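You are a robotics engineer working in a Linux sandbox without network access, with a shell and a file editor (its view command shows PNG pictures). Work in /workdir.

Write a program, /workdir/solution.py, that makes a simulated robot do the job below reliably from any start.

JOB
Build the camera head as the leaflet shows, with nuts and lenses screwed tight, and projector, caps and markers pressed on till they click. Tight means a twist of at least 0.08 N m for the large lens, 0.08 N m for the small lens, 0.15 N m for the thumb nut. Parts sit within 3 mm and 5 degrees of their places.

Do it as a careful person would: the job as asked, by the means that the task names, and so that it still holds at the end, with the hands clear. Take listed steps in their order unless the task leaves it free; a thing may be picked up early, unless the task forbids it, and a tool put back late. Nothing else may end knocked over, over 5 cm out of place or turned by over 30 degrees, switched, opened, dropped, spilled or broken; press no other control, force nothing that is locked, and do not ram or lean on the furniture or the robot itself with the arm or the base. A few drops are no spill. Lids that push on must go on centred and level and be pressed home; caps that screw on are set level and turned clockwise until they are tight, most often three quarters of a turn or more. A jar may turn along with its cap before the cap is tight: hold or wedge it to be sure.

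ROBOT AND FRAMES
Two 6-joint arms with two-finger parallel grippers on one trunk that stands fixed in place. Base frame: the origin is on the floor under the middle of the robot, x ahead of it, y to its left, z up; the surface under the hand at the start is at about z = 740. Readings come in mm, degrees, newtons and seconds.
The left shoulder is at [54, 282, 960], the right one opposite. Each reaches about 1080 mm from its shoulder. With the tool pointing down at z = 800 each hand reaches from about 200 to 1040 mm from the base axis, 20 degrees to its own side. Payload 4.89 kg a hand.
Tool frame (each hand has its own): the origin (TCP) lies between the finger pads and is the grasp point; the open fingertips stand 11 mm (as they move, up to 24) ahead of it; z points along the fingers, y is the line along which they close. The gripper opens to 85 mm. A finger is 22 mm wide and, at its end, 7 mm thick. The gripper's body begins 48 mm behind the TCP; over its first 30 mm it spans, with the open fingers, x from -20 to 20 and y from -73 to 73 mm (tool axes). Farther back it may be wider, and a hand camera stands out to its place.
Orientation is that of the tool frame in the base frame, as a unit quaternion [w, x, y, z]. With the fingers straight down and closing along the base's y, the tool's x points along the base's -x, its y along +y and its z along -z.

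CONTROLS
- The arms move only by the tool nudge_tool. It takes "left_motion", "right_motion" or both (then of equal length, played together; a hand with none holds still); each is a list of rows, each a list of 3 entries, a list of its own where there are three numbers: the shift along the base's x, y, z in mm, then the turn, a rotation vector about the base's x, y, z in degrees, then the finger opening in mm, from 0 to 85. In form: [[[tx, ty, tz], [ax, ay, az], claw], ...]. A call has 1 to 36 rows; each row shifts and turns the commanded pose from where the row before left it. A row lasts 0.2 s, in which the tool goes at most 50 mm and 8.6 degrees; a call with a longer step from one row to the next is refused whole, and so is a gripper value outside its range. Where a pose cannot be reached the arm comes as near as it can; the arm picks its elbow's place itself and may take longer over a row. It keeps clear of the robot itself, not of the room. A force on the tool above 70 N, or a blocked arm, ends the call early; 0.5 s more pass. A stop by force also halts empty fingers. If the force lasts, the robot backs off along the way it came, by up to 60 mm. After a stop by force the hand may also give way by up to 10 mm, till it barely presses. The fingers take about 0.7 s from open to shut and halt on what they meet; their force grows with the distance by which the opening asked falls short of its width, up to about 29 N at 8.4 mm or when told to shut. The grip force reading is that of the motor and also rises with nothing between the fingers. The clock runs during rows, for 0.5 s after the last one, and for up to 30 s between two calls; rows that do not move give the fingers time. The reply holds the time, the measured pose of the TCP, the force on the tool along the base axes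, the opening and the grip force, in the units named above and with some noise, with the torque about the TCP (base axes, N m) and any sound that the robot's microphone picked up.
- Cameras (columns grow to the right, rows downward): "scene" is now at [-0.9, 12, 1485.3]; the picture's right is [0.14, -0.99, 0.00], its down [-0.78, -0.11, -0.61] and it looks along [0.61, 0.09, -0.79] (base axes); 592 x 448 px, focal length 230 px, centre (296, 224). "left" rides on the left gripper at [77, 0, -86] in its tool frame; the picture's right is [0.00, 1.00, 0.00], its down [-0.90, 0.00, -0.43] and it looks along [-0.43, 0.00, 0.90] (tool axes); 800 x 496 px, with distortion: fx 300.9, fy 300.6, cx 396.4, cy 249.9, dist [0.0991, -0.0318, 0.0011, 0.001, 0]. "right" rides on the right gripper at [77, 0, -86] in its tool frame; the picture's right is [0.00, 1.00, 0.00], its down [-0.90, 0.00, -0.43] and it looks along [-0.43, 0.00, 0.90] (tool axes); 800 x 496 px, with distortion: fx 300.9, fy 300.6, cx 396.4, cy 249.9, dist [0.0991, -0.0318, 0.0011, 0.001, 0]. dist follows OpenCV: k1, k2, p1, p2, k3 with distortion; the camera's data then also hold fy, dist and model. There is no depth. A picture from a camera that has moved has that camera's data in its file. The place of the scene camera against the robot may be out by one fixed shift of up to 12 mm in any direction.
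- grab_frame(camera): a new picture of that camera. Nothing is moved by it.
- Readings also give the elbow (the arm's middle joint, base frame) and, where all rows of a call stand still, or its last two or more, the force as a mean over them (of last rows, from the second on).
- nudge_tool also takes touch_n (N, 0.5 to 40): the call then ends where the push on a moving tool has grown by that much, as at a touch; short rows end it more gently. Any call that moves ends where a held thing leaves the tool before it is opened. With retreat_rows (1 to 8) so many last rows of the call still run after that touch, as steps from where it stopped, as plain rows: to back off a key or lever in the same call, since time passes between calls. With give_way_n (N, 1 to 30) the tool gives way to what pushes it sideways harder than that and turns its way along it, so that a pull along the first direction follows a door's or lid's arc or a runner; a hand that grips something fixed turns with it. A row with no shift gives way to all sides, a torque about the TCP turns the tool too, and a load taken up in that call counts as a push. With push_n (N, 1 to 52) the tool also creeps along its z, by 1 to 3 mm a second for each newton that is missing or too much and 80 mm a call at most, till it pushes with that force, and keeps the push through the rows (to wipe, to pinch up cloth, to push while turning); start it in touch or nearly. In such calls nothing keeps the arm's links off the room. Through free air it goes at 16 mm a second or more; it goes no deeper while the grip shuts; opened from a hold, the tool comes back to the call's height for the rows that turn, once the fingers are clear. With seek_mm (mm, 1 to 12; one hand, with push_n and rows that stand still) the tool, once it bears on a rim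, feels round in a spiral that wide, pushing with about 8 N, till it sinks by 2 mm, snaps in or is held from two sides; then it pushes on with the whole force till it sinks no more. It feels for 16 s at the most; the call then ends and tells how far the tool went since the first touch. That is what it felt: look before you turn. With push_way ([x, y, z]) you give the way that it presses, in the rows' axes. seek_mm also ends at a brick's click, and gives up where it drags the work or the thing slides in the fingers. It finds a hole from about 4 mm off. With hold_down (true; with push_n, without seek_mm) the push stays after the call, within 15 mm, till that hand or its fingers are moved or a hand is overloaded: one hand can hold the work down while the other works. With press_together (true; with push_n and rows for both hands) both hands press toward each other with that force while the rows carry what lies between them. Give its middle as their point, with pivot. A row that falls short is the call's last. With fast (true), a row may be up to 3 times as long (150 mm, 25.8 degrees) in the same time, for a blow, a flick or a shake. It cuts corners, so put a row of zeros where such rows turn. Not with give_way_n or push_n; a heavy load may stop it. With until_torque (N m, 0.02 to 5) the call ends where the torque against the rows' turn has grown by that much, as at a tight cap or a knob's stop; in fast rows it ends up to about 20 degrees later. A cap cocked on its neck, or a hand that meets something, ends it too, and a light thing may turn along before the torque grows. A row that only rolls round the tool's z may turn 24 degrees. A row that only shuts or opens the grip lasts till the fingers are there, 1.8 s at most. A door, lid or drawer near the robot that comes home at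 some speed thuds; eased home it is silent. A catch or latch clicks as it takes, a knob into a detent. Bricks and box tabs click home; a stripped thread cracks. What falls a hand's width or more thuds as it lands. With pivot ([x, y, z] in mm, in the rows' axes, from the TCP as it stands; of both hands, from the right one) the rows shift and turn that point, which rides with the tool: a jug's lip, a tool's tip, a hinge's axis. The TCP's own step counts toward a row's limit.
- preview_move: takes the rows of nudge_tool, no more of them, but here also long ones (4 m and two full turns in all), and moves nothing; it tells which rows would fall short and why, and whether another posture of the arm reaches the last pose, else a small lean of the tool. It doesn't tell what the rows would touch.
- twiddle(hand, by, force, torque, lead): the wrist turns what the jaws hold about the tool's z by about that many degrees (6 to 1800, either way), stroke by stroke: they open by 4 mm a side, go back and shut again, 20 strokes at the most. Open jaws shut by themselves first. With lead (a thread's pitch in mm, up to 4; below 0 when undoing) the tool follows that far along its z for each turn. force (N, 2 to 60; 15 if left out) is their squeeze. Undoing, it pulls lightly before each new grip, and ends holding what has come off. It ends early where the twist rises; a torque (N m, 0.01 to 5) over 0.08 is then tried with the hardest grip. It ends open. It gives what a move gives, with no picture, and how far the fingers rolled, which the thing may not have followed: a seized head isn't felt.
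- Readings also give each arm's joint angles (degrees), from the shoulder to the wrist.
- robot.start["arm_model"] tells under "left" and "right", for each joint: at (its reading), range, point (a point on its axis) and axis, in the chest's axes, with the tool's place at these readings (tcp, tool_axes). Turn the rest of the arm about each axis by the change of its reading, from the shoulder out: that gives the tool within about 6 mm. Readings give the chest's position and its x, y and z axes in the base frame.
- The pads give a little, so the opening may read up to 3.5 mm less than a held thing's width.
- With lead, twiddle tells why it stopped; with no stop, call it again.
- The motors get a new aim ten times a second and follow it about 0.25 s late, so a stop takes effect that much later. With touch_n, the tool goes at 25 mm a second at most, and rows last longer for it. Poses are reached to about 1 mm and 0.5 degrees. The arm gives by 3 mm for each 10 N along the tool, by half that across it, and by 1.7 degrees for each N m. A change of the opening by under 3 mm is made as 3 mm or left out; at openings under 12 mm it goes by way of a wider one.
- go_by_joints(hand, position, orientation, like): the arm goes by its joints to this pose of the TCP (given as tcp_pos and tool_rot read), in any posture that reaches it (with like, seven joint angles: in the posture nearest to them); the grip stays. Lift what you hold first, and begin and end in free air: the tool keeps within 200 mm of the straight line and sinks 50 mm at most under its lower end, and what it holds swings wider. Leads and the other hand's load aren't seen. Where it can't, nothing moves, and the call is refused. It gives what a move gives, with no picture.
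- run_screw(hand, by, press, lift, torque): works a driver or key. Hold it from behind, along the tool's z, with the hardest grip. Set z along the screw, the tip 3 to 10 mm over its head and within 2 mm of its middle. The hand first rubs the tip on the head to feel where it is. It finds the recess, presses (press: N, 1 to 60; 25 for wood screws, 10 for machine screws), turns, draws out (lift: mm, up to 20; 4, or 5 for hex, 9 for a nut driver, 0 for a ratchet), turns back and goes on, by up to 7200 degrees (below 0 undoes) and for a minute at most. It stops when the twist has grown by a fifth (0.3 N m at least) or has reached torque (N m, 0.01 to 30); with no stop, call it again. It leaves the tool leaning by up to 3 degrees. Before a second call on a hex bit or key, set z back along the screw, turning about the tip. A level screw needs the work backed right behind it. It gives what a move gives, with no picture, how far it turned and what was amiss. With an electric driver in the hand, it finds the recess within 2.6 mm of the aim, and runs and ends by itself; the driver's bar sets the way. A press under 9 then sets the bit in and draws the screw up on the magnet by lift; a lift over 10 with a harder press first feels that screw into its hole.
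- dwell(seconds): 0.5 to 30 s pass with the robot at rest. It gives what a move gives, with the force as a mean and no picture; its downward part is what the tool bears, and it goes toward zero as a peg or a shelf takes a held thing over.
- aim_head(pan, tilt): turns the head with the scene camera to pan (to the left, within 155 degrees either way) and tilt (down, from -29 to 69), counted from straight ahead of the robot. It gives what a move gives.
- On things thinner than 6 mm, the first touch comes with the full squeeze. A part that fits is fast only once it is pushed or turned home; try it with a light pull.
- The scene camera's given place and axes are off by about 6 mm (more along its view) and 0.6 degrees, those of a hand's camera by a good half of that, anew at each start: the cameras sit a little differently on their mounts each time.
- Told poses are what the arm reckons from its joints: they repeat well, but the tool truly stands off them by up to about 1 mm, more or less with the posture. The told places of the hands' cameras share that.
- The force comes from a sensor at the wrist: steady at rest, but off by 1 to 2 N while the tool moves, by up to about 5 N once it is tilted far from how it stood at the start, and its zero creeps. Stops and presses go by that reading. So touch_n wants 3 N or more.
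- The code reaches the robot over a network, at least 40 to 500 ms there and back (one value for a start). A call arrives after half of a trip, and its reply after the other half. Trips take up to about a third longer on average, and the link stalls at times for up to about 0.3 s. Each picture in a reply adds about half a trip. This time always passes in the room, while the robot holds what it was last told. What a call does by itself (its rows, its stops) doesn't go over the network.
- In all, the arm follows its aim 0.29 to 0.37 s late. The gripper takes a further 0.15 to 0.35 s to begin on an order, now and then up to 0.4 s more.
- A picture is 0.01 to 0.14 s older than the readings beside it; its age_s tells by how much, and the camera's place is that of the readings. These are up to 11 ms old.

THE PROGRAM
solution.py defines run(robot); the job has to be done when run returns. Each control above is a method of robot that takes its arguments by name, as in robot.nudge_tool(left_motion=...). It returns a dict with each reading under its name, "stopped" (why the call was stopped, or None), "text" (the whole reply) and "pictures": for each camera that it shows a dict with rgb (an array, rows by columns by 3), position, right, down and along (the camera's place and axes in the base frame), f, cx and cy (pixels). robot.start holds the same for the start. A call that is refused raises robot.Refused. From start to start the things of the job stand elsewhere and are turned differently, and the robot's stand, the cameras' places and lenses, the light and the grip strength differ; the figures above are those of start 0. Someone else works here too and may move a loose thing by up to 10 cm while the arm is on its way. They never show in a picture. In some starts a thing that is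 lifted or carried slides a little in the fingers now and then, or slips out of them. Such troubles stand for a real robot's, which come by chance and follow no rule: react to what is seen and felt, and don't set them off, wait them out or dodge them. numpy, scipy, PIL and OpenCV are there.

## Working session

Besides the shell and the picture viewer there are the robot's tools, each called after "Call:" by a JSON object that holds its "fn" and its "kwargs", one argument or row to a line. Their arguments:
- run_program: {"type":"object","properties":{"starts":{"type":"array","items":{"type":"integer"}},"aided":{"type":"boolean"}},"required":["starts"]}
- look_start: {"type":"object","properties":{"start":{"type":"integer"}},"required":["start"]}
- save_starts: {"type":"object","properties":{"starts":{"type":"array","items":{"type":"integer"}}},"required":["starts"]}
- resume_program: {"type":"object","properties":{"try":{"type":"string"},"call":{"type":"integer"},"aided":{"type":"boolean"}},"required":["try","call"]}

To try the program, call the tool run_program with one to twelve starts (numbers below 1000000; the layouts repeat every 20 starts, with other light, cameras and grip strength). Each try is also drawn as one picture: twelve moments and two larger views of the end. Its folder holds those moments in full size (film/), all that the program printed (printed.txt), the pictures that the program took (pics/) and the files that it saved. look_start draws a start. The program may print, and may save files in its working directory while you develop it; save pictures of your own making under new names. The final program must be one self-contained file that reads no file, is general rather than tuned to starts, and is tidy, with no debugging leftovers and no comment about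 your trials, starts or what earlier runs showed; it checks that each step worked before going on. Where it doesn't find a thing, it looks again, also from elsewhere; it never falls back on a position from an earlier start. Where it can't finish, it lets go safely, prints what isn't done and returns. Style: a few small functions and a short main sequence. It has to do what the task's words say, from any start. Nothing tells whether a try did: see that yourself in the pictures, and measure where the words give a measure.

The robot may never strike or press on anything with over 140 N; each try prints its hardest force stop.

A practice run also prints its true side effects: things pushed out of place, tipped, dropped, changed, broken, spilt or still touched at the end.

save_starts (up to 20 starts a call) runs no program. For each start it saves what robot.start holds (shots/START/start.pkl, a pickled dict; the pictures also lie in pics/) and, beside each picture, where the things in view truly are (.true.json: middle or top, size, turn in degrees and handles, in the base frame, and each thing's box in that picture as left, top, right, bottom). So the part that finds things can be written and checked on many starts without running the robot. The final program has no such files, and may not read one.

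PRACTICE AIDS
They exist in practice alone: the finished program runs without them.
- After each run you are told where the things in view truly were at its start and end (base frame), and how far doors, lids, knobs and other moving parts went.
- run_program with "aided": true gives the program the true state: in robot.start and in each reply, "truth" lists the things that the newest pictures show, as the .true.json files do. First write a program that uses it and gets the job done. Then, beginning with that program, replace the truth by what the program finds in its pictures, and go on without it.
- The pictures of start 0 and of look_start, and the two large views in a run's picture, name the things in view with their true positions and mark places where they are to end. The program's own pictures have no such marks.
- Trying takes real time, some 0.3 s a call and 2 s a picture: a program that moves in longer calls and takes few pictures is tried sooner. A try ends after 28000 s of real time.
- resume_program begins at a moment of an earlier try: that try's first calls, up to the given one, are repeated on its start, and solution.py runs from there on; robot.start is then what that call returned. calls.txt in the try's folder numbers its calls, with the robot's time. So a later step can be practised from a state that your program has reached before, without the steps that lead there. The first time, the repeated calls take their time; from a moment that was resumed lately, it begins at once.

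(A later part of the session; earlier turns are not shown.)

```bash
cd /workdir; cat src/h_job.py dev/log.py; cat dev/v1.py dev/g9.py dev/r1.py dev/lib.py
```

```text
# ---------------------------------------------------------------- taking and placing

CLOSE = 9, 7, 5, 3, 2, 1.5


def take(bench, part, grasp):
    """Closes the hand on the part, after a last look at it from just above."""
    hand, kind = grasp.hand, part.kind
    hand.asked = grasp.opening
    bench.travel(hand, (part.pose * grasp.grip.inverse()).shifted(35 * Z))
    match = fit(kind.shape, part.pose, [bench.look(hand)], (3, 3, 0.3, 0.3, 0.3, 3), CLOSE)
    if match.quality < 0.12 or np.linalg.norm(match.pose.pos - part.pose.pos) > 3:
        raise Trouble(f'the {kind.name} has moved')
    tool = part.pose * grasp.grip.inverse()
    hand.move(tool, stride=5, touch_n=6)
    if hand.pose.pos[2] > tool.pos[2] + 2.5:
        raise Trouble(f'the fingers met something beside the {kind.name}')
    hand.set_opening(0)
    if abs(hand.opening + 1 - grasp.width) > 3:
        hand.set_opening(grasp.opening)
        raise Trouble(f'the fingers did not close on the {kind.name}')
    hand.part, hand.grasp, hand.width = part, grasp, grasp.width
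    hand.grip = grasp.grip.shifted(hand.pose.inverse()(tool.pos) * [1, 0, 1])
    hand.move(hand.pose.shifted(15 * Z), stride=8)
    hand.check_hold()


def check_grip(hand, view):
    """Measures in the picture how the part sits in the fingers."""
    shape, axes = hand.part.shape, view.tool.rot
    felt = view.tool * hand.grip
    match = fit(shape, felt, [view], (2, 1, 0.3, 0.3, 1, 0.3), CLOSE, axes=axes)
    for drop, spin in grid_of([0, 5, 10], [-14, 0, 14]):
        slid = felt.turned(turn(spin * axes[:, 1]), felt(hand.part.kind.waist * Z)).shifted(-drop * Z)
        other = fit(shape, slid, [view], (4, 1, 4, 0.5, 10, 0.5), CLOSE, axes=axes)
        if other.quality > 1.2 * match.quality + 0.05:
            match = other
    if match.quality > 0.15:
        hand.grip = view.tool.inverse() * match.pose
        hand.part.pose = hand.pose * hand.grip


def lower(hand, goal, near):
    """Lowers the held part toward the goal until it bears; tells how far over the goal it then is."""
    tool = goal * hand.grip.inverse()
    hand.move(tool.shifted((near + 4) * Z), stride=4, touch_n=5)
    if not hand.stopped:
        hand.move(tool.shifted(-3 * Z), stride=0.7, touch_n=3.5)
    hand.check_hold()
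    return hand.part.pose.pos[2] - goal.pos[2]


def release(hand):
    hand.part = None
    hand.set_opening(hand.width + 11)


def withdraw(hand):
    hand.move(hand.pose.shifted(40 * Z), stride=12)


def set_down(bench, hand, goal):
    """Stands or lays the held part at the goal and lets go of it."""
    bench.travel(hand, (goal * hand.grip.inverse()).shifted(20 * Z))
    check_grip(hand, bench.look(hand))
    hand.move((goal * hand.grip.inverse()).shifted(20 * Z), touch_n=6)
    if lower(hand, goal, 0) > 4:
        raise Trouble(f'something is in the way of the {hand.part.kind.name}')
    release(hand)
    withdraw(hand)


def insert(bench, hand, goal):
    """Brings the held part onto its seat, as far as it goes without force."""
    part, kind = hand.part, hand.part.kind
    seat, views, axis = bench.frame.pose.inverse() * goal, [], (goal * hand.grip.inverse()).axis
    for height in (45, 10):
        bench.travel(hand, (bench.frame.pose * seat * hand.grip.inverse()).shifted((kind.rim + height) * Z))
        views.append(bench.look(hand))
        check_grip(hand, views[-1])
        match = bench.match_frame(bench.frame.pose, views, [Thing(kind.shape, view.tool * hand.grip) for view in views])
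        if match.quality < 0.12:
            raise Trouble('the frame is not where it was')
        bench.set_frame(match.pose)
    goal = bench.frame.pose * seat
    if angle_between((goal * hand.grip.inverse()).axis, axis) > 12:
        raise Trouble(f'the {kind.name} has tipped in the fingers')
    hand.snapped = False
    height = lower(hand, goal, kind.rim)
    if kind.sunk + 1.5 < height < kind.rim + 4:
        hand.rest(push_n=10, seek_mm=4, push_way=[0, 0, -1])
        hand.check_hold()
        height = part.pose.pos[2] - goal.pos[2]
    if height > kind.sunk + 3:
        raise Trouble(f'the {kind.name} does not go into its place')


def press_home(hand):
    """Presses the held part until it clicks, at last with the fingertips on its top."""
    part = hand.part
    for force in (8, 13, 18):
        if not hand.snapped:
            hand.rest(6, push_n=force)
    release(hand)
    if not hand.snapped:
        top = Pose(part.pose(part.shape.height * Z) + fingertip(0) * Z, pointing(-Z, hand.pose.rot[:, 0]))
        hand.move(top.shifted(12 * Z), stride=10)
        hand.set_opening(0)
        hand.move(top.shifted(-8 * Z), stride=1.5, touch_n=4)
        for force in (15, 25, 35):
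            if not hand.snapped:
                hand.rest(6, push_n=force)
    if not hand.snapped:
        raise Trouble(f'the {part.kind.name} did not click')


def tighten(hand, torque):
    """Turns the part clockwise with a firm grip while pressing the work onto the table; tells whether it got tight."""
    hand.set_opening(0)
    hand.rest(3, push_n=10)
    slack = hand.twist
    hand.play([(0 * Z, -2 * Z)] * 25, push_n=10, until_torque=torque)
    tight = bool(hand.stopped)
    release(hand)
    return tight


def screw_home(bench, hand):
    """Spins the part down its thread, then tightens it."""
    part, kind = hand.part, hand.part.kind
    release(hand)
    centred = Pose(part.pose.pos * [1, 1, 0] + hand.pose.pos * Z, pointing(-Z, hand.pose.rot[:, 0]))
    hand.move(centred)
    for _ in range(6):
        before = hand.pose
        hand.note(bench.robot.twiddle(hand=hand.side, by=720, force=15, torque=1.3 * kind.torque, lead=0.8))
        rolled = float(hand.text.split('fingers rolled:')[1].split()[0])
        if hand.stopped or rolled < 700:
            hand.asked = hand.width + 11
            hand.move(Pose(hand.pose.pos, hand.wrist(hand.pose.pos, -Z)[1]))
            if tighten(hand, 1.4 * kind.torque):
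                return
    raise Trouble(f'the {kind.name} does not get tight')


def check_seated(bench, hand, part, goal):
    """Looks whether the part sits in its place."""
    view = bench.look(hand)
    match = fit(part.shape, goal, [view], (1, 1, 4, 4, 4, 2), CLOSE, others=bench.mounted)
    part.pose = goal


def mount(bench, kind, seat):
    """Takes a loose part of this kind to its seat, by way of free spots where it must be turned or handed on."""
    parts = [part for part in bench.loose if part.kind is kind]
    if not parts:
        raise Trouble(f'no {kind.name} was found')
    part = min(parts, key=lambda part: np.linalg.norm(part.middle - bench.frame.pose(seat)))
    for _ in range(6):
        hand = plan(bench, part, seat).grasp.hand
        bench.inspect(hand, part)
        transfer = plan(bench, part, seat, hand)
        if transfer.grasp.hand is not hand:
            continue
        take(bench, part, transfer.grasp)
        if transfer.seated:
            break
        set_down(bench, hand, transfer.goal)
    else:
        raise Trouble(f'the {kind.name} could not be taken upright')
    placing = bench.frame.pose.inverse() * transfer.goal
    insert(bench, hand, transfer.goal)
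    if kind.clicks:
        press_home(hand)
    elif kind.torque:
        screw_home(bench, hand)
    else:
        release(hand)
    withdraw(hand)
    check_seated(bench, hand, part, bench.frame.pose * placing)
    bench.loose.remove(part)
    bench.mounted.append(part)


def draw_frame_near(bench):
    """Draws the frame into reach, if need be, by the wall between a pocket and its side."""
    goal = frame_move(bench)
    if not goal or bench.mounted:
        return
    grips = [downward([x, y, 15], yaw) for x, y, yaw in grid_of([-54, 54], [-29.4, 29.4], [0, 180])]
    options = [(max(hand.strain(pose * grip) for pose in (bench.frame.pose, goal)), hand, grip)
               for hand in bench.hands for grip in grips
               if all(hand.reaches(pose * grip.shifted(50 * Z)) for pose in (bench.frame.pose, goal))
               and crowding(bench, hand, bench.frame.pose * grip, bench.frame, (29, 40))[0] < np.inf]
    if not options:
        raise Trouble('the frame is out of reach')
    _, hand, grip = min(options, key=lambda option: option[0])
    hand.asked, hand.width = 40, 29
    bench.travel(hand, bench.frame.pose * grip.shifted(70 * Z))
    bench.set_frame(bench.match_frame(bench.frame.pose, [bench.look(hand)]).pose)
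    hand.move(bench.frame.pose * grip, stride=5, touch_n=6)
    if hand.stopped:
        raise Trouble('the fingers did not get round the wall of the frame')
    hand.set_opening(0)
    hand.move(goal * grip, stride=3)
    release(hand)
    withdraw(hand)
    bench.set_frame(goal)


def put_away(bench, hand):
    """Sets the held part down on a free spot; where none will do, it is lowered until it bears."""
    part, spots = hand.part, free_spots(bench, hand.part, [hand])
    for _ in range(3):
        grasp = hand.grasp._replace(grip=hand.grip)
        goals = [goal for lean in {0, -np.sign(grasp.pitch) * part.kind.lying} for goal in rest_goals(bench, part, grasp, spots, lean)]
        goal = best_goal(bench, part, grasp, goals, 70)[1]
        try:
            if goal and hand.part:
                return set_down(bench, hand, goal)
        except Trouble:
            spots = [spot for spot in spots if np.linalg.norm(spot - goal.pos) > 70]
    if hand.part:
        hand.move(hand.pose.shifted((TABLE - hand.pose.pos[2]) * Z), stride=4, touch_n=4)


def let_go(bench):
    """Frees the hands after a mishap."""
    for hand in bench.hands:
        if hand.part:
            hand.move(hand.pose.shifted(25 * Z), stride=3, touch_n=6)
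            if not hand.stopped:
                put_away(bench, hand)
        if hand.part:
            release(hand)
        if hand.pose.pos[2] < 880:
            withdraw(hand)


def run(robot):
    bench, mishaps = Bench(robot), 0
    steps = [(kind, seat) for kind in KINDS for seat in kind.seats]
    while steps and mishaps < 3:
        try:
            bench.survey()
            draw_frame_near(bench)
            while steps:
                mount(bench, *steps[0])
                steps.pop(0)
        except Trouble as trouble:
            print(f'{trouble}; looking again')
            mishaps += 1
            let_go(bench)
    for hand in bench.hands:
        bench.travel(hand, hand.home)
    print('not done: ' + ', '.join(kind.name for kind, _ in steps) if steps else 'the camera head is built')


# ---- dev logging
import sys, time, pickle, traceback
np.set_printoptions(suppress=True, linewidth=220, precision=1)
_print=print; LOG=open('log.txt','w')
def print(*a,**k):
    _print(*a,file=LOG,flush=True)
    if sys._getframe(1).f_code.co_name in ('run','build'): _print(f'[{SPY.n}]',*a)
def pp(p): return f'{np.round(p.pos,1)} tilt {angle_between(p.axis,Z):.1f}'
class Spy:
    def __init__(s, r):
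        s.r=r; s.start=dict(r.start); s.Refused=r.Refused; s.n=0; s.truth=[]; s.t=0; s.pics=0; s.loud=False
        if not {'left','right'}<=set(r.start.get('pictures') or {}): s.start['pictures']={h:r.grab_frame(camera=h)['pictures'][h] for h in ('left','right')}; s.n=2
    def __getattr__(s, name):
        f=getattr(s.r,name)
        def g(**k):
            out=f(**k); s.n+=1; s.t=out.get('time_s') or s.t
            if out.get('truth'): s.truth=out['truth']
            if name=='grab_frame': s.pics+=1; return out
            side=k.get('hand') or ('left' if 'left_motion' in k else 'right')
            opts={a:b for a,b in k.items() if 'motion' not in a and a!='hand'}
            extra=[l[:230] for l in out['text'].split('\n') if l.split(':')[0] not in KNOWN and 'joints allow' not in l]
            if extra or set(opts)-{'touch_n'}:
                print(f'      [{s.n}] {name[:5]} {opts} z {out[side+"_tcp_pos"][2]} F {out[side+"_ft_force"]} Tz {out[side+"_ft_torque"][2]} w {out[side+"_width"]}',' | '.join(extra).replace('; the commanded pose now lies on the row\'s line, as far along as the tool got','').replace('the force on the tool changed by as much as was asked','touch'))
            return out
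        return g
KNOWN={'time_s','chest position','chest axes','head pan, tilt',''}|{h+'_'+k for h in ('left','right') for k in ('tcp_pos','tool_rot','ft_force','ft_torque','width','grip_force','joint angles','elbow','mean force')}
def true_of(name,at):
    ts=[t for t in SPY.truth if name in t['name'] and (name+' cap') not in t['name']]
    if not ts: return ''
    t=min(ts,key=lambda t:np.linalg.norm(at-t['centre'])); return f"TRUE d{np.array(t['centre'])-at} tilt {t['tilt']}"
def wrapf(owner,name,after=None,before=None):
    f=getattr(owner,name) if owner else globals()[name]
    def g(*a,**k):
        if before: before(*a,**k)
        r=f(*a,**k)
        if after: after(r,*a,**k)
        return r
    setattr(owner,name,g) if owner else globals().__setitem__(name,g)
_fit=fit
def fit(shape,pose,views,*a,**k):
    m=_fit(shape,pose,views,*a,**k); who=sys._getframe(1).f_code.co_name
    if who in ('take','check_seated','match_frame','inspect'):
        c=m.pose(shape.middle); name=next((k.name for k in KINDS if k.shape is shape),'frame')
        print(f'    {who} pic{SPY.pics} q{m.quality:.2f} e{m.evidence:.0f} d{c-pose(shape.middle)} a{np.linalg.norm(rotvec_of(m.pose.rot@pose.rot.T)):.1f}',true_of(name,c+(-11*Z if name=='frame' else 0)) if who!='inspect' else '')
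    m0.append(m); del m0[:-12]
    return m
m0=[]
wrapf(None,'mount',before=lambda b,k,s:print(f'== {k.name} {s} call {SPY.n} t {SPY.t:.0f} cpu {time.process_time():.0f}',flush=True))
wrapf(None,'match_part',after=lambda r,k,*a:print(f'    match q{r.quality:.2f} e{r.evidence:.0f}' if r else '    match none') if sys._getframe(2).f_code.co_name=='inspect' else None)
wrapf(Bench,'inspect',after=lambda r,b,h,p:print(f'  inspected {h.side} {p.middle} tilt {p.tilt:.0f}',true_of(p.kind.name,p.middle)))
wrapf(None,'take',before=lambda b,p,g,*a:print(f'  take call {SPY.n} pitch {g.pitch} open {g.opening:.0f} cost {g.cost:.1f} grip {g.grip.pos}'))
def _cg0(h,v):
    h._g=h.grip; pickle.dump(dict(pic=SPY.pics,kind=h.part.kind.name,grip=(h.grip.pos,h.grip.rot),tool=(v.tool.pos,v.tool.rot),mount=(h.mount.pos,h.mount.rot),opening=h.opening,white=h.white,truth=SPY.truth),open(f'grip{SPY.pics:03}.pkl','wb'))
def _cg(r,h,v): print(f'    grip pic{SPY.pics} q{m0[-10].quality:.2f} best{max(m.quality for m in m0[-9:]):.2f} d{h.grip(h.part.shape.middle)-h._g(h.part.shape.middle)} a{np.linalg.norm(rotvec_of(h.grip.rot@h._g.rot.T)):.1f} w{h.opening}',true_of(h.part.kind.name,h.part.middle))
wrapf(None,'check_grip',after=_cg,before=_cg0)
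wrapf(None,'lower',after=lambda r,h,g,n:print(f'    lowered to {r:.1f} off {(h.part.pose.pos-g.pos)[:2]} at {g.pos}'))
def _sv(r,b,*a):
    print(f'  survey call {SPY.n} t {SPY.t:.0f} frame {pp(b.frame.pose)} missing',[k.name for k in set(b.missing()) if b.missing().count(k)>sum(p.kind is k for p in b.loose)])
    print('    ',' | '.join(f'{p.kind.name} {p.middle.round()} {p.tilt:.0f}' for p in b.loose))
wrapf(Bench,'survey',after=_sv)
wrapf(None,'calibrate',after=lambda r,h,*a:print(f'  calib {h.side} q{r.quality:.2f} {pp(r.pose)} mount {h.mount.pos} {rotvec_of(h.mount.rot)}'))
_run=run
def run(robot):
    global SPY
    SPY=Spy(robot)
    try: _run(SPY)
    except Exception: print(traceback.format_exc()[-700:])
    print(f'END calls {SPY.n} pics {SPY.pics} t {SPY.t:.0f} cpu {time.process_time():.0f}')
import sys,glob,cv2,numpy as np
sys.path.insert(0,'/workdir/dev')
def pic(run,n):
    fs=sorted(glob.glob(f'/workdir/runs/{run}/pics/*t.png')); fs=[f for f in fs if not f.split('/')[-1].startswith('000')]
    return fs[n-1]
if __name__=='__main__':
    ims=[]; crop=None
    for a in sys.argv[1:]:
        if a.startswith('crop='): crop=[int(x) for x in a[5:].split(',')]; continue
        run,ns=a.split(':')
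        for n in ns.split(','):
            im=cv2.imread(pic(run,int(n)))
            if crop: im=cv2.resize(im[crop[1]:crop[3],crop[0]:crop[2]],None,fx=crop[4],fy=crop[4],interpolation=cv2.INTER_CUBIC)
            im=(255*(im/255)**0.75).astype(np.uint8); cv2.putText(im,n,(5,20),0,.7,(0,255,0),2); ims.append(im)
    n=max(1,1620//ims[0].shape[1]); n=min(n,len(ims))
    while len(ims)%n: ims.append(np.zeros_like(ims[0]))
    cv2.imwrite('/workdir/view/a.png',np.vstack([np.hstack(ims[i:i+n]) for i in range(0,len(ims),n)]))
from lib import *
import json
from PIL import Image
def runview(png,hand,opening=85):
    pic=json.load(open(png[:-4]+'.json')); pic['rgb']=np.array(Image.open(png).convert('RGB')); return picview(pic,hand,opening)
def plane(v,O,ex,ey,hw,hh,res=.5,step=20):
    u,w=np.meshgrid(np.arange(-hw,hw,res),np.arange(hh,-hh,-res)); P=np.array(O)+u[...,None]*ex+w[...,None]*ey
    im=(255*(np.clip(v.read(v.project(P))[:,:,::-1],0,255)/255)**.8).astype(np.uint8).copy()
    for a in range(-hw//step*step,hw,step):
        for b in range(-hh//step*step,hh,step): cv2.circle(im,(int((a+hw)/res),int((hh-b)/res)),2 if a%100==0 or b%100==0 else 1,(0,0,255),-1)
    return im
if __name__=='__main__':
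    H={k:FakeHand(k) for k in 'lr'}
    for k,m in pickle.load(open('m0.pkl','rb')).items(): H[k].mount=Pose(*m)
    fs=sorted(glob.glob('../runs/014_start0/pics/*right.png'))
    vs=[runview(f,H['r']) for f in fs]
    for f,v in zip(fs,vs): print(f[-14:],v.camera.pos.round())
    v=[v for v in vs if abs(v.tool.pos[0]-790)<40][-1]
    a=plane(v,[596,-231,757],-Y,X,140,120)
    b=plane(mkview(RUNS[0]+'/sl1.pkl',H['l']),[630,335,752],-Y,X,120,120)
    up=unit(np.array([96.5,0,265]))
    c=plane(mkview(RUNS[0]+'/sl4.pkl',H['l']),np.array([932-96.5,60,740])+up*100,-Y,up,230,120,.7)
    cv2.imwrite('../view/a.png',grid([a,b,c],3))
from lib import *
from g9 import runview
from v1 import pic
K={k.name:k for k in KINDS}
def mk(m): h=FakeHand('x'); h.mount=Pose(m[:3],turn(m[3:])); h.white=np.array([200,200,190.]); return h
L15=[2.8,-1.9,-4.8,.1,0,-.1]; L0=[2.8,1.9,2.6,-.4,-.1,-.1]; R0=[3.1,-1,-3.6,.2,0,.3]
def g(pitch,pos,spin=0): return Pose(pos,(turn(spin*Z)@turn(pitch*Y)@DOWN).T)
ims=[]
for run,n,m,k,grip in (('017_start15',26,L15,'blue camera',g(-90,[22,0,12.3])),('017_start15',30,L15,'blue camera',g(45,[-13.4,0,30])),('017_start15',34,L15,'blue camera',g(0,[0,0,39.3])),('017_start0',26,L0,'blue camera',g(0,[0,0,39.3])),('017_start0',32,R0,'red camera',g(0,[0,0,39.3]))):
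    v=runview(pic(run,n),mk(m),29.2); sh=K[k].shape; felt=v.tool*grip
    ims.append(overlay(v,sh,felt))
    for spread in ((2,1.5,1,.3,1,.3),(4,1.5,4,.5,10,.5)):
        mt=fit(sh,felt,[v],spread,(9,7,5,3,2,1.5),axes=v.tool.rot); gg=v.tool.inverse()*mt.pose
        print(run,n,round(mt.quality,2),(gg(sh.middle)-grip(sh.middle)).round(1),rotvec_of(gg.rot@grip.rot.T).round(1)); ims.append(overlay(v,sh,mt.pose))
cv2.imwrite('../view/a.png',grid(ims,6))
import glob,pickle,sys,time,json
import numpy as np, cv2
def loadsrc(g,upto='z'):
    for f in sorted(glob.glob('/workdir/src/*.py')):
        if f.split('/')[-1][0]<=upto: exec(compile(open(f).read(),f,'exec'),g)
loadsrc(globals(),globals().get('UPTO','z'))
_a=np.array([-0.43,0,0.9028]);_a/=np.linalg.norm(_a)
CAM_IN_TOOL=Pose([76.8,0,-86.2],np.array([[0,1,0],np.cross(_a,[0,1,0]),_a]).T)
class FakeHand:
    def __init__(s,name): s.name=name; s.mount=Pose(); s.opening=85; s.pose=Pose(); s.bracket=CAM_IN_TOOL
def mkview(path,hand,opening=85):
    pic=pickle.load(open(path,'rb'))[0]
    return picview(pic,hand,opening)
def picview(pic,hand,opening=85):
    axes=np.array([pic['right'],pic['down'],pic['along']],float).T
    hand.pose=Pose(pic['position'],Rotation.from_matrix(axes).as_matrix())*CAM_IN_TOOL.inverse(); hand.opening=pic.get('width',opening)
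    return View(pic,hand)
def overlay(view,shape,pose,half=None,size=300,others=()):
    P,uv,n=view.edges(shape,pose,others)
    c=view.project(pose(shape.height/2*Z))
    d=np.linalg.norm(pose.pos-view.camera.pos)
    hp=(half or shape.extent*1.3)*300/d*1.1
    k=size/(2*hp); M=np.array([[k,0,size/2-k*c[0]],[0,k,size/2-k*c[1]]])
    im=cv2.warpAffine((255*(np.clip(view.image[:,:,::-1],0,255)/255)**0.7).astype(np.uint8),M,(size,size),flags=cv2.INTER_CUBIC)
    for u in uv: cv2.circle(im,tuple(int(x) for x in np.round((u*k+M[:,2])*16)),14,(0,255,0),-1,cv2.LINE_AA,4)
    return im
def grid(ims,n):
    h=max(i.shape[0] for i in ims);w=max(i.shape[1] for i in ims)
    ims=[cv2.copyMakeBorder(i,0,h-i.shape[0],0,w-i.shape[1],cv2.BORDER_CONSTANT) for i in ims]
    while len(ims)%n: ims.append(np.zeros_like(ims[0]))
    return np.vstack([np.hstack(ims[i:i+n]) for i in range(0,len(ims),n)])
def pp(p): return f'{np.round(p.pos,2)} yaw {heading(p.rot[:,0]):.2f} axis {np.round(p.axis,3)}'
def mp(m): return f'{np.round(m.pos,2)} {np.round(rotvec_of(m.rot),2)}'
np.set_printoptions(suppress=True,linewidth=200)
def survey(run):
    H={'l':FakeHand('left'),'r':FakeHand('right')}
    S=[mkview(f,H[f.split('/')[-1][1]]) for f in sorted(glob.glob(run+'/s[lr]?.pkl'))]
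    C=[mkview(f,H[f.split('/')[-1][1]]) for f in sorted(glob.glob(run+'/c[lr]?.pkl'))]
    return H,S,C,pickle.load(open(run+'/truth.pkl','rb'))
RUNS={int(r.split('start')[1]):r for r in glob.glob('/workdir/runs/00[68]_start*')}
def allrows(shape,eye): return np.vstack([shape.creases]+[e for s in shape.solids for e in shape.outlines_of(*s,eye)])
def tune(build,par,free,data,spread,iters=(3,2,1.5,1.5),refit=True):
    """data: list of [views, pose]"""
    par={k:v+0.0137*(i+1) for i,(k,v) in enumerate(par.items())}
    for reach in iters:
        S=build(**par); J=[];M=[];W=[]
        for n,d in enumerate(data):
            if refit: d[1]=fit(S,d[1],d[0],spread,(reach,reach))[0]
            pose=d[1]
            for v in d[0]:
                eye=pose.inverse()(v.camera.pos); A=allrows(S,eye)
                P,pull,miss,cl=edge_terms(v,S,pose,(),reach)
                if not len(P): continue
                idx=np.linalg.norm(pose(A[:,:3])[None]-P[:,None],axis=2).argmin(1)
                cols=[]
                for k in free:
                    for e in (1e-3,-1e-3):
                        B=allrows(build(**{**par,k:par[k]+e}),eye)
                        if len(B)==len(A): break
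                    cols.append((((B-A)[idx,:3]@pose.rot.T)*pull).sum(1)/e)
                Pj=np.zeros((len(P),6*len(data))); Pj[:,6*n:6*n+6]=np.hstack([pull,np.radians(np.cross(P-pose.pos,pull))])
                J.append(np.hstack([np.array(cols).T,Pj]));M.append(miss);W.append(cl)
        J=np.vstack(J);M=np.concatenate(M);W=np.concatenate(W);st=np.zeros(J.shape[1])
        reg=np.r_[np.ones(len(free)),np.tile(np.array(spread,float)**-2,len(data))]
        for sc in (reach,reach/2,reach/2):
            w=W/(1+((M-J@st)/sc)**2)**2; st=np.linalg.solve(J.T*w@J+np.diag(reg),J.T@(w*M))
        for k,s in zip(free,st): par[k]+=s
    return {k:round(float(v),2) for k,v in par.items()}
```

```bash
cd /workdir; cut -c1-220 runs/018_start0/log.txt | head -230
```

```text
    match_frame pic14 q0.50 e213 d[ 1.7 -0.4 -0.4] a2.5 TRUE d[5.3 2.4 0.4] tilt 0
  calib left q0.64 [624.1  75.  761.6] tilt 0.0 mount [2.8 1.9 2.4] [-0.4 -0.1 -0.2]
  calib right q0.63 [624.7  74.3 761.6] tilt 0.0 mount [ 3.1 -1.3 -3.3] [ 0.2 -0.   0.3]
    match_frame pic22 q0.65 e290 d[-0.9  1.8 -0.5] a0.7 TRUE d[-0.1  0.2  0.5] tilt 0
    match_frame pic22 q0.65 e290 d[-0.6  0.6 -0.5] a0.1 TRUE d[-0.1  0.2  0.5] tilt 0
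  survey call 47 t 85 frame [624.1  74.9 761.5] tilt 0.0 missing []
     clamp plate [ 658. -230.  759.] 1 | large lens [783. 379. 760.] 0 | red camera [726.  38. 760.] 0 | blue camera [535. 290. 769.] 0 | small lens [459. 108. 756.] 0 | large lens cap [644. 489. 745.] 0 | small lens cap
== blue camera [-54.   0. -12.] call 47 t 85 cpu 115
    match q0.57 e77
    inspect pic24 q0.57 e77 d[ 0.2 -0.  -0.1] a0.8 
    inspect pic24 q0.56 e77 d[-0.  -0.2  0.1] a0.7 
  inspected left [534.9 290.2 768.5] tilt 0 TRUE d[-0.9 -0.2 -0.5] tilt 0
  take call 52 pitch 0 open 45 cost 0.0 grip [ 0.   0.  39.3]
    take pic25 q0.45 e57 d[ 0.2  0.2 -0. ] a0.2 TRUE d[-1.1 -0.4 -0.5] tilt 0
    grip pic26 q0.45 best0.52 d[-0.2  0.7  0.1] a0.0 w28.9 TRUE d[-1.2  0.  -0.2] tilt 1
    match_frame pic26 q0.67 e243 d[ 0.3  0.3 -0.3] a0.1 TRUE d[-0.4 -0.1  0.3] tilt 0
    grip pic27 q0.44 best0.49 d[-0.1  0.   0.1] a0.2 w28.9 TRUE d[-1.6 -0.3  0.8] tilt 0
    match_frame pic27 q0.64 e180 d[ 0.  -0.1 -0.3] a0.0 TRUE d[-0.4 -0.   0.3] tilt 0
      [63] nudge {'touch_n': 3.5} z 789.4 F [0.3, 0.3, 0.8] Tz 0.0 w 28.9 stopped in row 26 (left hand): touch
    lowered to -0.0 off [0.3 0.1] at [623.9 129.  749.7]
    check_seated pic28 q0.34 e39 d[ 0.2  0.  -0.7] a0.8 TRUE d[-1.  -0.   0.5] tilt 0
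== red camera [ 54.   0. -12.] call 66 t 154 cpu 117
    match q0.59 e88
    inspect pic30 q0.58 e87 d[ 0.3 -0.1  0.5] a2.0 
    inspect pic30 q0.58 e87 d[ 0.  -0.  -0.1] a0.2 
  inspected right [726.7  38.  760.3] tilt 0 TRUE d[-1.7  1.  -0.3] tilt 0
  take call 71 pitch 0 open 45 cost 0.0 grip [-0.   0.  39.3]
    take pic31 q0.56 e70 d[-0.2 -0.1 -0.1] a0.5 TRUE d[-1.5  1.1 -0.2] tilt 0
    grip pic32 q0.44 best0.51 d[-0.3 -0.5  0.1] a0.0 w28.9 TRUE d[-1.6  1.3 -0.2] tilt 0
    match_frame pic32 q0.70 e241 d[-0.1 -0.7  0.2] a0.0 TRUE d[-0.3  0.7 -0.2] tilt 0
    grip pic33 q0.45 best0.52 d[-0.1 -0.   0.1] a0.2 w28.9 TRUE d[-1.8  0.9  0.3] tilt 0
    match_frame pic33 q0.65 e176 d[ 0.1 -0.1  0.2] a0.0 TRUE d[-0.4  0.7 -0.2] tilt 0
      [82] nudge {'touch_n': 3.5} z 800.0 F [1.0, -0.1, -0.6] Tz 0.03 w 28.9 stopped in row 12 (right hand): touch
    lowered to 9.9 off [ 0.6 -0. ] at [625.   20.3 750.2]
      [83] nudge {'push_n': 10, 'seek_mm': 4, 'push_way': [0, 0, -1]} z 789.6 F [0.5, 0.7, 0.6] Tz -0.02 w 28.9 the right tool went since the first touch: [-0.5, -1.3, 0.2] | stopped in row 2 (right hand): it sank and be
    check_seated pic34 q0.46 e55 d[-0.  -0.6 -1.3] a0.7 TRUE d[-1.   0.4  0.6] tilt 0
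== dot projector [  0.   0. -12.] call 86 t 193 cpu 119
    match q0.32 e21
    inspect pic36 q0.33 e23 d[-1.3  0.6 -2. ] a6.1 
    inspect pic36 q0.32 e20 d[-0.1  0.1 -0. ] a1.4 
  inspected left [704.5 357.1 757.9] tilt 90 TRUE d[ 1.5 -0.1  0.1] tilt 90
  take call 91 pitch -45 open 36 cost 3.9 grip [11.3  0.  39.7]
    take pic37 q0.29 e19 d[2.9 1.  0. ] a5.2 TRUE d[-1.5 -1.   0.1] tilt 90
the dot projector has moved; looking again
    match_frame pic51 q0.64 e253 d[-1.1  1.5 -0.5] a0.6 TRUE d[-0.9 -0.5  0.5] tilt 0
    match_frame pic51 q0.65 e255 d[-0.6  0.3 -0.4] a0.1 TRUE d[-0.9 -0.5  0.4] tilt 0
  survey call 124 t 247 frame [623.9  74.5 761.6] tilt 0.0 missing []
     clamp plate [ 659. -230.  760.] 0 | large lens [783. 378. 760.] 0 | small lens [459. 108. 756.] 0 | large lens cap [644. 489. 745.] 0 | small lens cap [762. 181. 745.] 0 | thumb nut [363.  52. 747.] 0 | thumb nut [5
== dot projector [  0.   0. -12.] call 124 t 247 cpu 193
    match q0.45 e32
    inspect pic53 q0.46 e33 d[-0.3 -0.2 -0.5] a1.0 
    inspect pic53 q0.46 e33 d[ 0.   0.1 -0.1] a0.3 
  inspected left [706.8 356.8 757.7] tilt 90 TRUE d[-0.8  0.2  0.3] tilt 90
  take call 128 pitch -45 open 36 cost 3.3 grip [10.6 -0.  40.4]
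    take pic54 q0.46 e37 d[ 0.2 -0.8 -0. ] a0.4 TRUE d[-1.   1.   0.3] tilt 90
    grip pic55 q0.40 best0.41 d[-1.6  0.3 -0. ] a0.0 w19.5 TRUE d[-0.4 -1.  -0.9] tilt 1
      [138] nudge {'touch_n': 3.5} z 783.1 F [2.2, 2.0, -1.6] Tz 0.0 w 19.5 stopped in row 11 (left hand): touch
    lowered to 0.5 off [-0.7 -0.3] at [675. 350. 748.]
    match q0.64 e54
    inspect pic57 q0.66 e56 d[ 1.1 -0.6 -1. ] a0.2 
    inspect pic57 q0.64 e54 d[ 0.1  0.  -0.1] a0.2 
  inspected left [675.3 349.  767.6] tilt 0 TRUE d[-1.3 -0.   0.4] tilt 0
  take call 144 pitch 0 open 36 cost 0.0 grip [-0.   0.  43.8]
    take pic58 q0.63 e53 d[ 0.1  0.2 -0. ] a0.0 TRUE d[-1.3 -0.2  0.4] tilt 0
    grip pic59 q0.44 best0.47 d[-0.7  0.6  0. ] a0.1 w19.9 TRUE d[-1.4 -0.   0.9] tilt 0
    match_frame pic59 q0.73 e218 d[ 0.1  0.1 -0. ] a0.1 TRUE d[-1.  -0.6  0. ] tilt 0
    grip pic60 q0.42 best0.43 d[-0.  0.  0.] a0.1 w19.9 TRUE d[-1.6 -0.4  0.7] tilt 0
    match_frame pic60 q0.73 e201 d[ 0.1  0.1 -0.2] a0.0 TRUE d[-1.  -0.7  0.2] tilt 0
      [155] nudge {'touch_n': 3.5} z 804.6 F [2.3, 0.1, -0.2] Tz -0.01 w 19.9 stopped in row 11 (left hand): touch
    lowered to 10.5 off [-0.4 -0.2] at [624.   74.7 749.8]
      [156] nudge {'push_n': 10, 'seek_mm': 4, 'push_way': [0, 0, -1]} z 794.7 F [2.4, -0.4, 0.5] Tz -0.03 w 19.9 the left tool went since the first touch: [2.2, -0.1, 0.1] | stopped in row 2 (left hand): it sank and bea
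      [157] nudge {'push_n': 8} z 794.3 F [2.4, -1.3, 7.5] Tz -0.02 w 19.9 
      [158] nudge {'push_n': 13} z 793.6 F [1.3, 1.3, 11.2] Tz -0.03 w 19.9 
      [159] nudge {'push_n': 18} z 792.7 F [-2.4, 2.6, 18.6] Tz -0.04 w 19.5 heard: snap
    check_seated pic61 q0.50 e39 d[ 0.1 -0.2 -0.6] a0.2 TRUE d[-1.2 -0.5  0.8] tilt 0
== clamp plate [ 0.  0. 18.] call 162 t 355 cpu 198
    inspect pic63 q0.64 e145 d[ 0.6 -0.6  0.2] a0.1 
  inspected right [ 659.1 -231.   760. ] tilt 0 TRUE d[-1.1  1.   1. ] tilt 0
  take call 167 pitch 0 open 62 cost 0.3 grip [ 0.   0.  21.5]
    take pic64 q0.58 e107 d[ 0.1 -0.   0.2] a0.0 TRUE d[-1.2  1.   0.8] tilt 0
    grip pic65 q0.52 best0.53 d[-1.2 -0.5 -0.2] a0.5 w46.0 TRUE d[-1.3 -0.5  0.8] tilt 0
    match_frame pic65 q0.00 e-4 d[ 0.8  0.  -0. ] a0.0 TRUE d[-1.8 -0.7  0. ] tilt 0
the frame is not where it was; looking again
      [176] nudge {'touch_n': 4} z 815.0 F [0.2, 0.2, -1.1] Tz 0.03 w 46.0 stopped in row 20 (right hand): touch
    match_frame pic79 q0.34 e107 d[-1.1 -2.3 -0.5] a2.4 TRUE d[-0.9 -0.7  0.5] tilt 0
    match_frame pic79 q0.36 e110 d[-0.1  0.  -0.5] a0.0 TRUE d[-0.9 -0.7  0.5] tilt 0
  survey call 207 t 426 frame [623.9  74.7 761.5] tilt 0.0 missing []
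     clamp plate [623.  74. 783.] 0 | large lens [783. 378. 760.] 0 | small lens [459. 108. 756.] 0 | large lens cap [644. 489. 745.] 0 | small lens cap [762. 181. 745.] 0 | thumb nut [363.  52. 747.] 0 | thumb nut [516.
== clamp plate [ 0.  0. 18.] call 207 t 426 cpu 270
    inspect pic81 q0.54 e112 d[ 0.6 -0.4  0.8] a0.6 
the clamp plate is not where it was; looking again
not done: clamp plate, thumb nut, thumb nut, large lens, small lens, large lens cap, small lens cap, tracking marker, tracking marker, tracking marker
END calls 215 pics 81 t 474 cpu 272
```

```bash
cd /workdir; python3 dev/v1.py 018_start0:65,64,37,36; cut -c1-200 runs/018_start15/log.txt | sed -n 1,200p | grep -v "inspect pic" | head -120
```

```text
    match_frame pic14 q0.43 e176 d[-0.4 -0.2 -1.7] a0.6 TRUE d[-4.6  2.2  1.7] tilt 0
  calib left q0.68 [673.4  31.8 760.3] tilt 0.0 mount [ 2.9 -2.5 -4. ] [ 0.1 -0.  -0.2]
  calib right q0.69 [673.3  31.  760.3] tilt 0.0 mount [-0.5  0.8 -8. ] [-0.2  0.2 -0. ]
    match_frame pic22 q0.69 e319 d[ 0.4 -1.7 -1.7] a0.3 TRUE d[-1.4 -0.3  1.7] tilt 0
    match_frame pic22 q0.69 e320 d[ 0.   0.3 -1.7] a0.0 TRUE d[-1.4 -0.3  1.7] tilt 0
  survey call 47 t 82 frame [673.4  31.3 760.3] tilt 0.0 missing []
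     clamp plate [ 743. -245.  759.] 0 | large lens [795. 373. 768.] 0 | red camera [480. 206. 759.] 0 | blue camera [872. 341. 754.] 90 | small lens [776. -64. 755.] 0 | large lens cap [658. 378. 753
== blue camera [-54.   0. -12.] call 47 t 82 cpu 100
    match q0.65 e63
  inspected left [872.7 341.2 753.3] tilt 90 TRUE d[-1.7 -1.2  0.7] tilt 90
  take call 52 pitch -90 open 45 cost 0.0 grip [22.   0.  12.3]
    take pic25 q0.59 e52 d[ 0.1 -0.  -0.1] a0.2 TRUE d[-1.7 -1.2  0.8] tilt 90
    grip pic26 q0.47 best0.51 d[-0.1  1.4  0.1] a0.2 w28.8 TRUE d[1.9 0.3 1.7] tilt 90
      [62] nudge {'touch_n': 3.5} z 766.1 F [0.2, 0.0, 0.8] Tz 0.0 w 28.8 stopped in row 11 (left hand): touch
    lowered to -1.7 off [-0.2  0.5] at [885.2 307.2 754.5]
    match q0.64 e78
  inspected left [877.5 326.4 753.2] tilt 90 TRUE d[-1.5 -1.4  0.8] tilt 90
  take call 68 pitch 45 open 45 cost 1.9 grip [-12.7  -0.   30.7]
    take pic29 q0.48 e60 d[ 0.6 -1.1 -0.1] a0.2 TRUE d[-2.1 -0.2  1. ] tilt 90
    grip pic30 q0.48 best0.67 d[-3.5  1.2  2.4] a0.6 w28.8 TRUE d[0.5 0.8 3. ] tilt 0
    lowered to -2.1 off [ 0.2 -0.1] at [875. 325. 740.]
    match q0.58 e90
  inspected left [877.4 326.8 759.8] tilt 0 TRUE d[-1.4 -0.8  0.2] tilt 0
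  take call 84 pitch 0 open 45 cost 0.0 grip [ 0.   0.  39.3]
    take pic33 q0.49 e62 d[-0.   0.1 -0. ] a0.9 TRUE d[-1.4 -0.9  0.2] tilt 0
    grip pic34 q0.41 best0.46 d[0.  1.2 0. ] a0.2 w28.8 TRUE d[-1.3 -0.6  0.7] tilt 0
    match_frame pic34 q0.68 e248 d[-0.1  0.6 -0.9] a0.0 TRUE d[-1.2 -1.   0.9] tilt 0
    grip pic35 q0.45 best0.50 d[0.  0.1 0.1] a0.2 w28.8 TRUE d[-1.9 -0.3  0.6] tilt 0
    match_frame pic35 q0.69 e200 d[ 0.1 -0.  -1.1] a0.0 TRUE d[-1.3 -1.   1.1] tilt 0
      [95] nudge {'touch_n': 3.5} z 788.9 F [0.4, 0.0, 0.8] Tz 0.02 w 28.8 stopped in row 28 (left hand): touch
    lowered to 0.1 off [0.3 0.2] at [670.8  85.9 748.9]
    check_seated pic36 q0.41 e50 d[1.2 0.1 1.6] a6.9 TRUE d[-2. -1. -1.] tilt 0
== red camera [ 54.   0. -12.] call 98 t 218 cpu 107
    match q0.71 e103
  inspected right [480.7 205.3 759.6] tilt 0 TRUE d[-1.7  0.7  0.4] tilt 0
  take call 103 pitch 0 open 45 cost 0.0 grip [ 0.  -0.  39.3]
    take pic39 q0.53 e66 d[-0.7  0.2 -0.1] a0.1 TRUE d[-1.   0.5  0.5] tilt 0
    grip pic40 q0.44 best0.53 d[0.5 0.  0.1] a0.0 w28.8 TRUE d[-0.8  0.1  0.8] tilt 0
    match_frame pic40 q0.76 e269 d[-0.3 -0.9 -1. ] a0.1 TRUE d[-1.  -0.1  1. ] tilt 0
    grip pic41 q0.45 best0.54 d[-0.1 -0.   0.1] a0.1 w28.8 TRUE d[-0.8  0.5  1.7] tilt 0
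    match_frame pic41 q0.72 e204 d[ 0.   0.  -1.2] a0.0 TRUE d[-1.  -0.1  1.2] tilt 0
      [114] nudge {'touch_n': 3.5} z 799.3 F [-0.8, -0.1, 0.6] Tz -0.01 w 28.8 stopped in row 10 (right hand): touch
    lowered to 11.3 off [0.2 0.5] at [675.5 -22.8 748.8]
      [115] nudge {'push_n': 10, 'seek_mm': 4, 'push_way': [0, 0, -1]} z 788.3 F [-4.0, -1.2, 2.2] Tz -0.07 w 28.8 the right tool went since the first touch: [-2.3, -2.1, 0.2] | stopped in row 2 (righ
    check_seated pic42 q0.45 e55 d[ 0.2 -0.9 -0.2] a6.2 TRUE d[-2.8 -0.3  0.9] tilt 0
== dot projector [  0.   0. -12.] call 118 t 258 cpu 109
    match q0.51 e38
  inspected right [577.   15.9 749.3] tilt 90 TRUE d[-1.   0.1  0.7] tilt 90
  take call 122 pitch 45 open 36 cost 2.4 grip [-13.4  -0.   37.6]
    take pic45 q0.41 e31 d[ 1.2 -0.1 -0.1] a0.3 TRUE d[-2.2  0.2  0.8] tilt 90
    grip pic46 q0.41 best0.50 d[-0.7  0.1  0. ] a0.4 w20.0 TRUE d[-0.1 -0.1  1.5] tilt 0
      [132] nudge {'touch_n': 3.5} z 775.1 F [-0.4, -1.0, 2.0] Tz -0.07 w 20.0 stopped in row 11 (right hand): touch
    lowered to -1.5 off [0.1 0.2] at [575.  25. 740.]
    match q0.59 e49
  inspected left [576.8  25.5 759. ] tilt 0 TRUE d[-1.8 -0.5  1. ] tilt 0
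  take call 139 pitch 0 open 36 cost 0.0 grip [ 0.   0.  43.8]
    take pic49 q0.61 e51 d[-0.3  0.2 -0. ] a0.0 TRUE d[-1.4 -0.8  1. ] tilt 0
    grip pic50 q0.43 best0.45 d[-0.3  1.2  0.1] a0.2 w20.0 TRUE d[-2.3  0.2  1.6] tilt 0
    match_frame pic50 q0.72 e228 d[-1.2 -0.6 -0.7] a0.5 TRUE d[-1.8 -0.5  0.7] tilt 0
    grip pic51 q0.39 best0.43 d[0.1 0.2 0. ] a0.0 w20.0 TRUE d[-1.7 -1.1  1.6] tilt 0
    match_frame pic51 q0.73 e204 d[-0. -0. -1.] a0.0 TRUE d[-1.8 -0.5  1. ] tilt 0
      [150] nudge {'touch_n': 3.5} z 803.9 F [0.3, 0.2, -0.1] Tz 0.0 w 20.0 stopped in row 11 (left hand): touch
    lowered to 10.9 off [ 0.1 -0.7] at [671.8  30.5 749. ]
      [151] nudge {'push_n': 10, 'seek_mm': 4, 'push_way': [0, 0, -1]} z 794.4 F [-0.3, 0.2, 1.7] Tz 0.0 w 20.0 the left tool went since the first touch: [-1.4, 0.4, 0.2] | stopped in row 2 (left hand
      [152] nudge {'push_n': 8} z 794.1 F [-1.8, 1.2, 8.8] Tz -0.01 w 20.0 
      [153] nudge {'push_n': 13} z 794.0 F [-2.4, 1.4, 11.0] Tz -0.01 w 20.0 
      [154] nudge {'push_n': 18} z 793.1 F [-4.0, 2.7, 17.3] Tz 0.03 w 20.0 heard: snap
    check_seated pic52 q0.47 e37 d[-0.1 -0.4 -1.2] a0.3 TRUE d[-1.7 -0.1  2.2] tilt 0
== clamp plate [ 0.  0. 18.] call 157 t 338 cpu 116
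  inspected right [ 743.4 -245.2  759.3] tilt 0 TRUE d[-1.4  0.2  1.7] tilt 0
  take call 162 pitch 0 open 62 cost 0.3 grip [-0.   0.  21.5]
    take pic55 q0.65 e122 d[-0.4 -0.3  0. ] a0.1 TRUE d[-1.   0.4  1.7] tilt 0
    grip pic56 q0.35 best0.61 d[-0.7  0.1  3.6] a0.6 w46.1 TRUE d[-0.2 -0.5  1.8] tilt 1
    match_frame pic56 q0.00 e-6 d[ 0.4  0.  -0.1] a0.6 TRUE d[-2.2 -0.6  0.1] tilt 0
the frame is not where it was; looking again
    grip pic57 q0.60 best0.60 d[-0.  0. -0.] a0.1 w46.1 TRUE d[-1.1  0.8  1.2] tilt 0
      [175] nudge {'touch_n': 3.5} z 764.4 F [0.0, -0.2, -1.3] Tz 0.0 w 46.1 stopped in row 12 (right hand): touch
    lowered to -1.4 off [0.5 0.1] at [550.   0. 740.]
    match_frame pic71 q0.68 e270 d[-1.7  1.  -1.4] a0.7 TRUE d[-1.3 -0.   1.4] tilt 0
    match_frame pic71 q0.68 e267 d[-0.5 -0.5 -1.4] a0.0 TRUE d[-1.3 -0.   1.4] tilt 0
  survey call 207 t 411 frame [671.3  30.  760.6] tilt 0.0 missing []
     clamp plate [551.   1. 742.] 0 | large lens [796. 372. 768.] 0 | small lens [777. -64. 755.] 0 | small lens cap [575. 115. 745.] 0 | large lens cap [658. 378. 753.] 0 | thumb nut [ 666. -434.  74
== clamp plate [ 0.  0. 18.] call 207 t 411 cpu 188
the clamp plate is out of reach; looking again
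    match_frame pic85 q0.69 e270 d[-1.7  1.1 -1.4] a0.7 TRUE d[-1.3 -0.1  1.4] tilt 0
    match_frame pic85 q0.69 e268 d[ 0.   0.1 -1.5] a0.0 TRUE d[-1.3 -0.1  1.5] tilt 0
  survey call 237 t 472 frame [671.3  30.1 760.5] tilt 0.0 missing []
     clamp plate [551.   1. 742.] 0 | large lens [795. 372. 768.] 0 | small lens [776. -64. 755.] 0 | small lens cap [575. 115. 745.] 0 | large lens cap [658. 378. 753.] 0 | thumb nut [763. 105. 747.]
== clamp plate [ 0.  0. 18.] call 237 t 472 cpu 257
the clamp plate is out of reach; looking again
not done: clamp plate, thumb nut, thumb nut, large lens, small lens, large lens cap, small lens cap, tracking marker, tracking marker, tracking marker
END calls 239 pics 85 t 506 cpu 260
```

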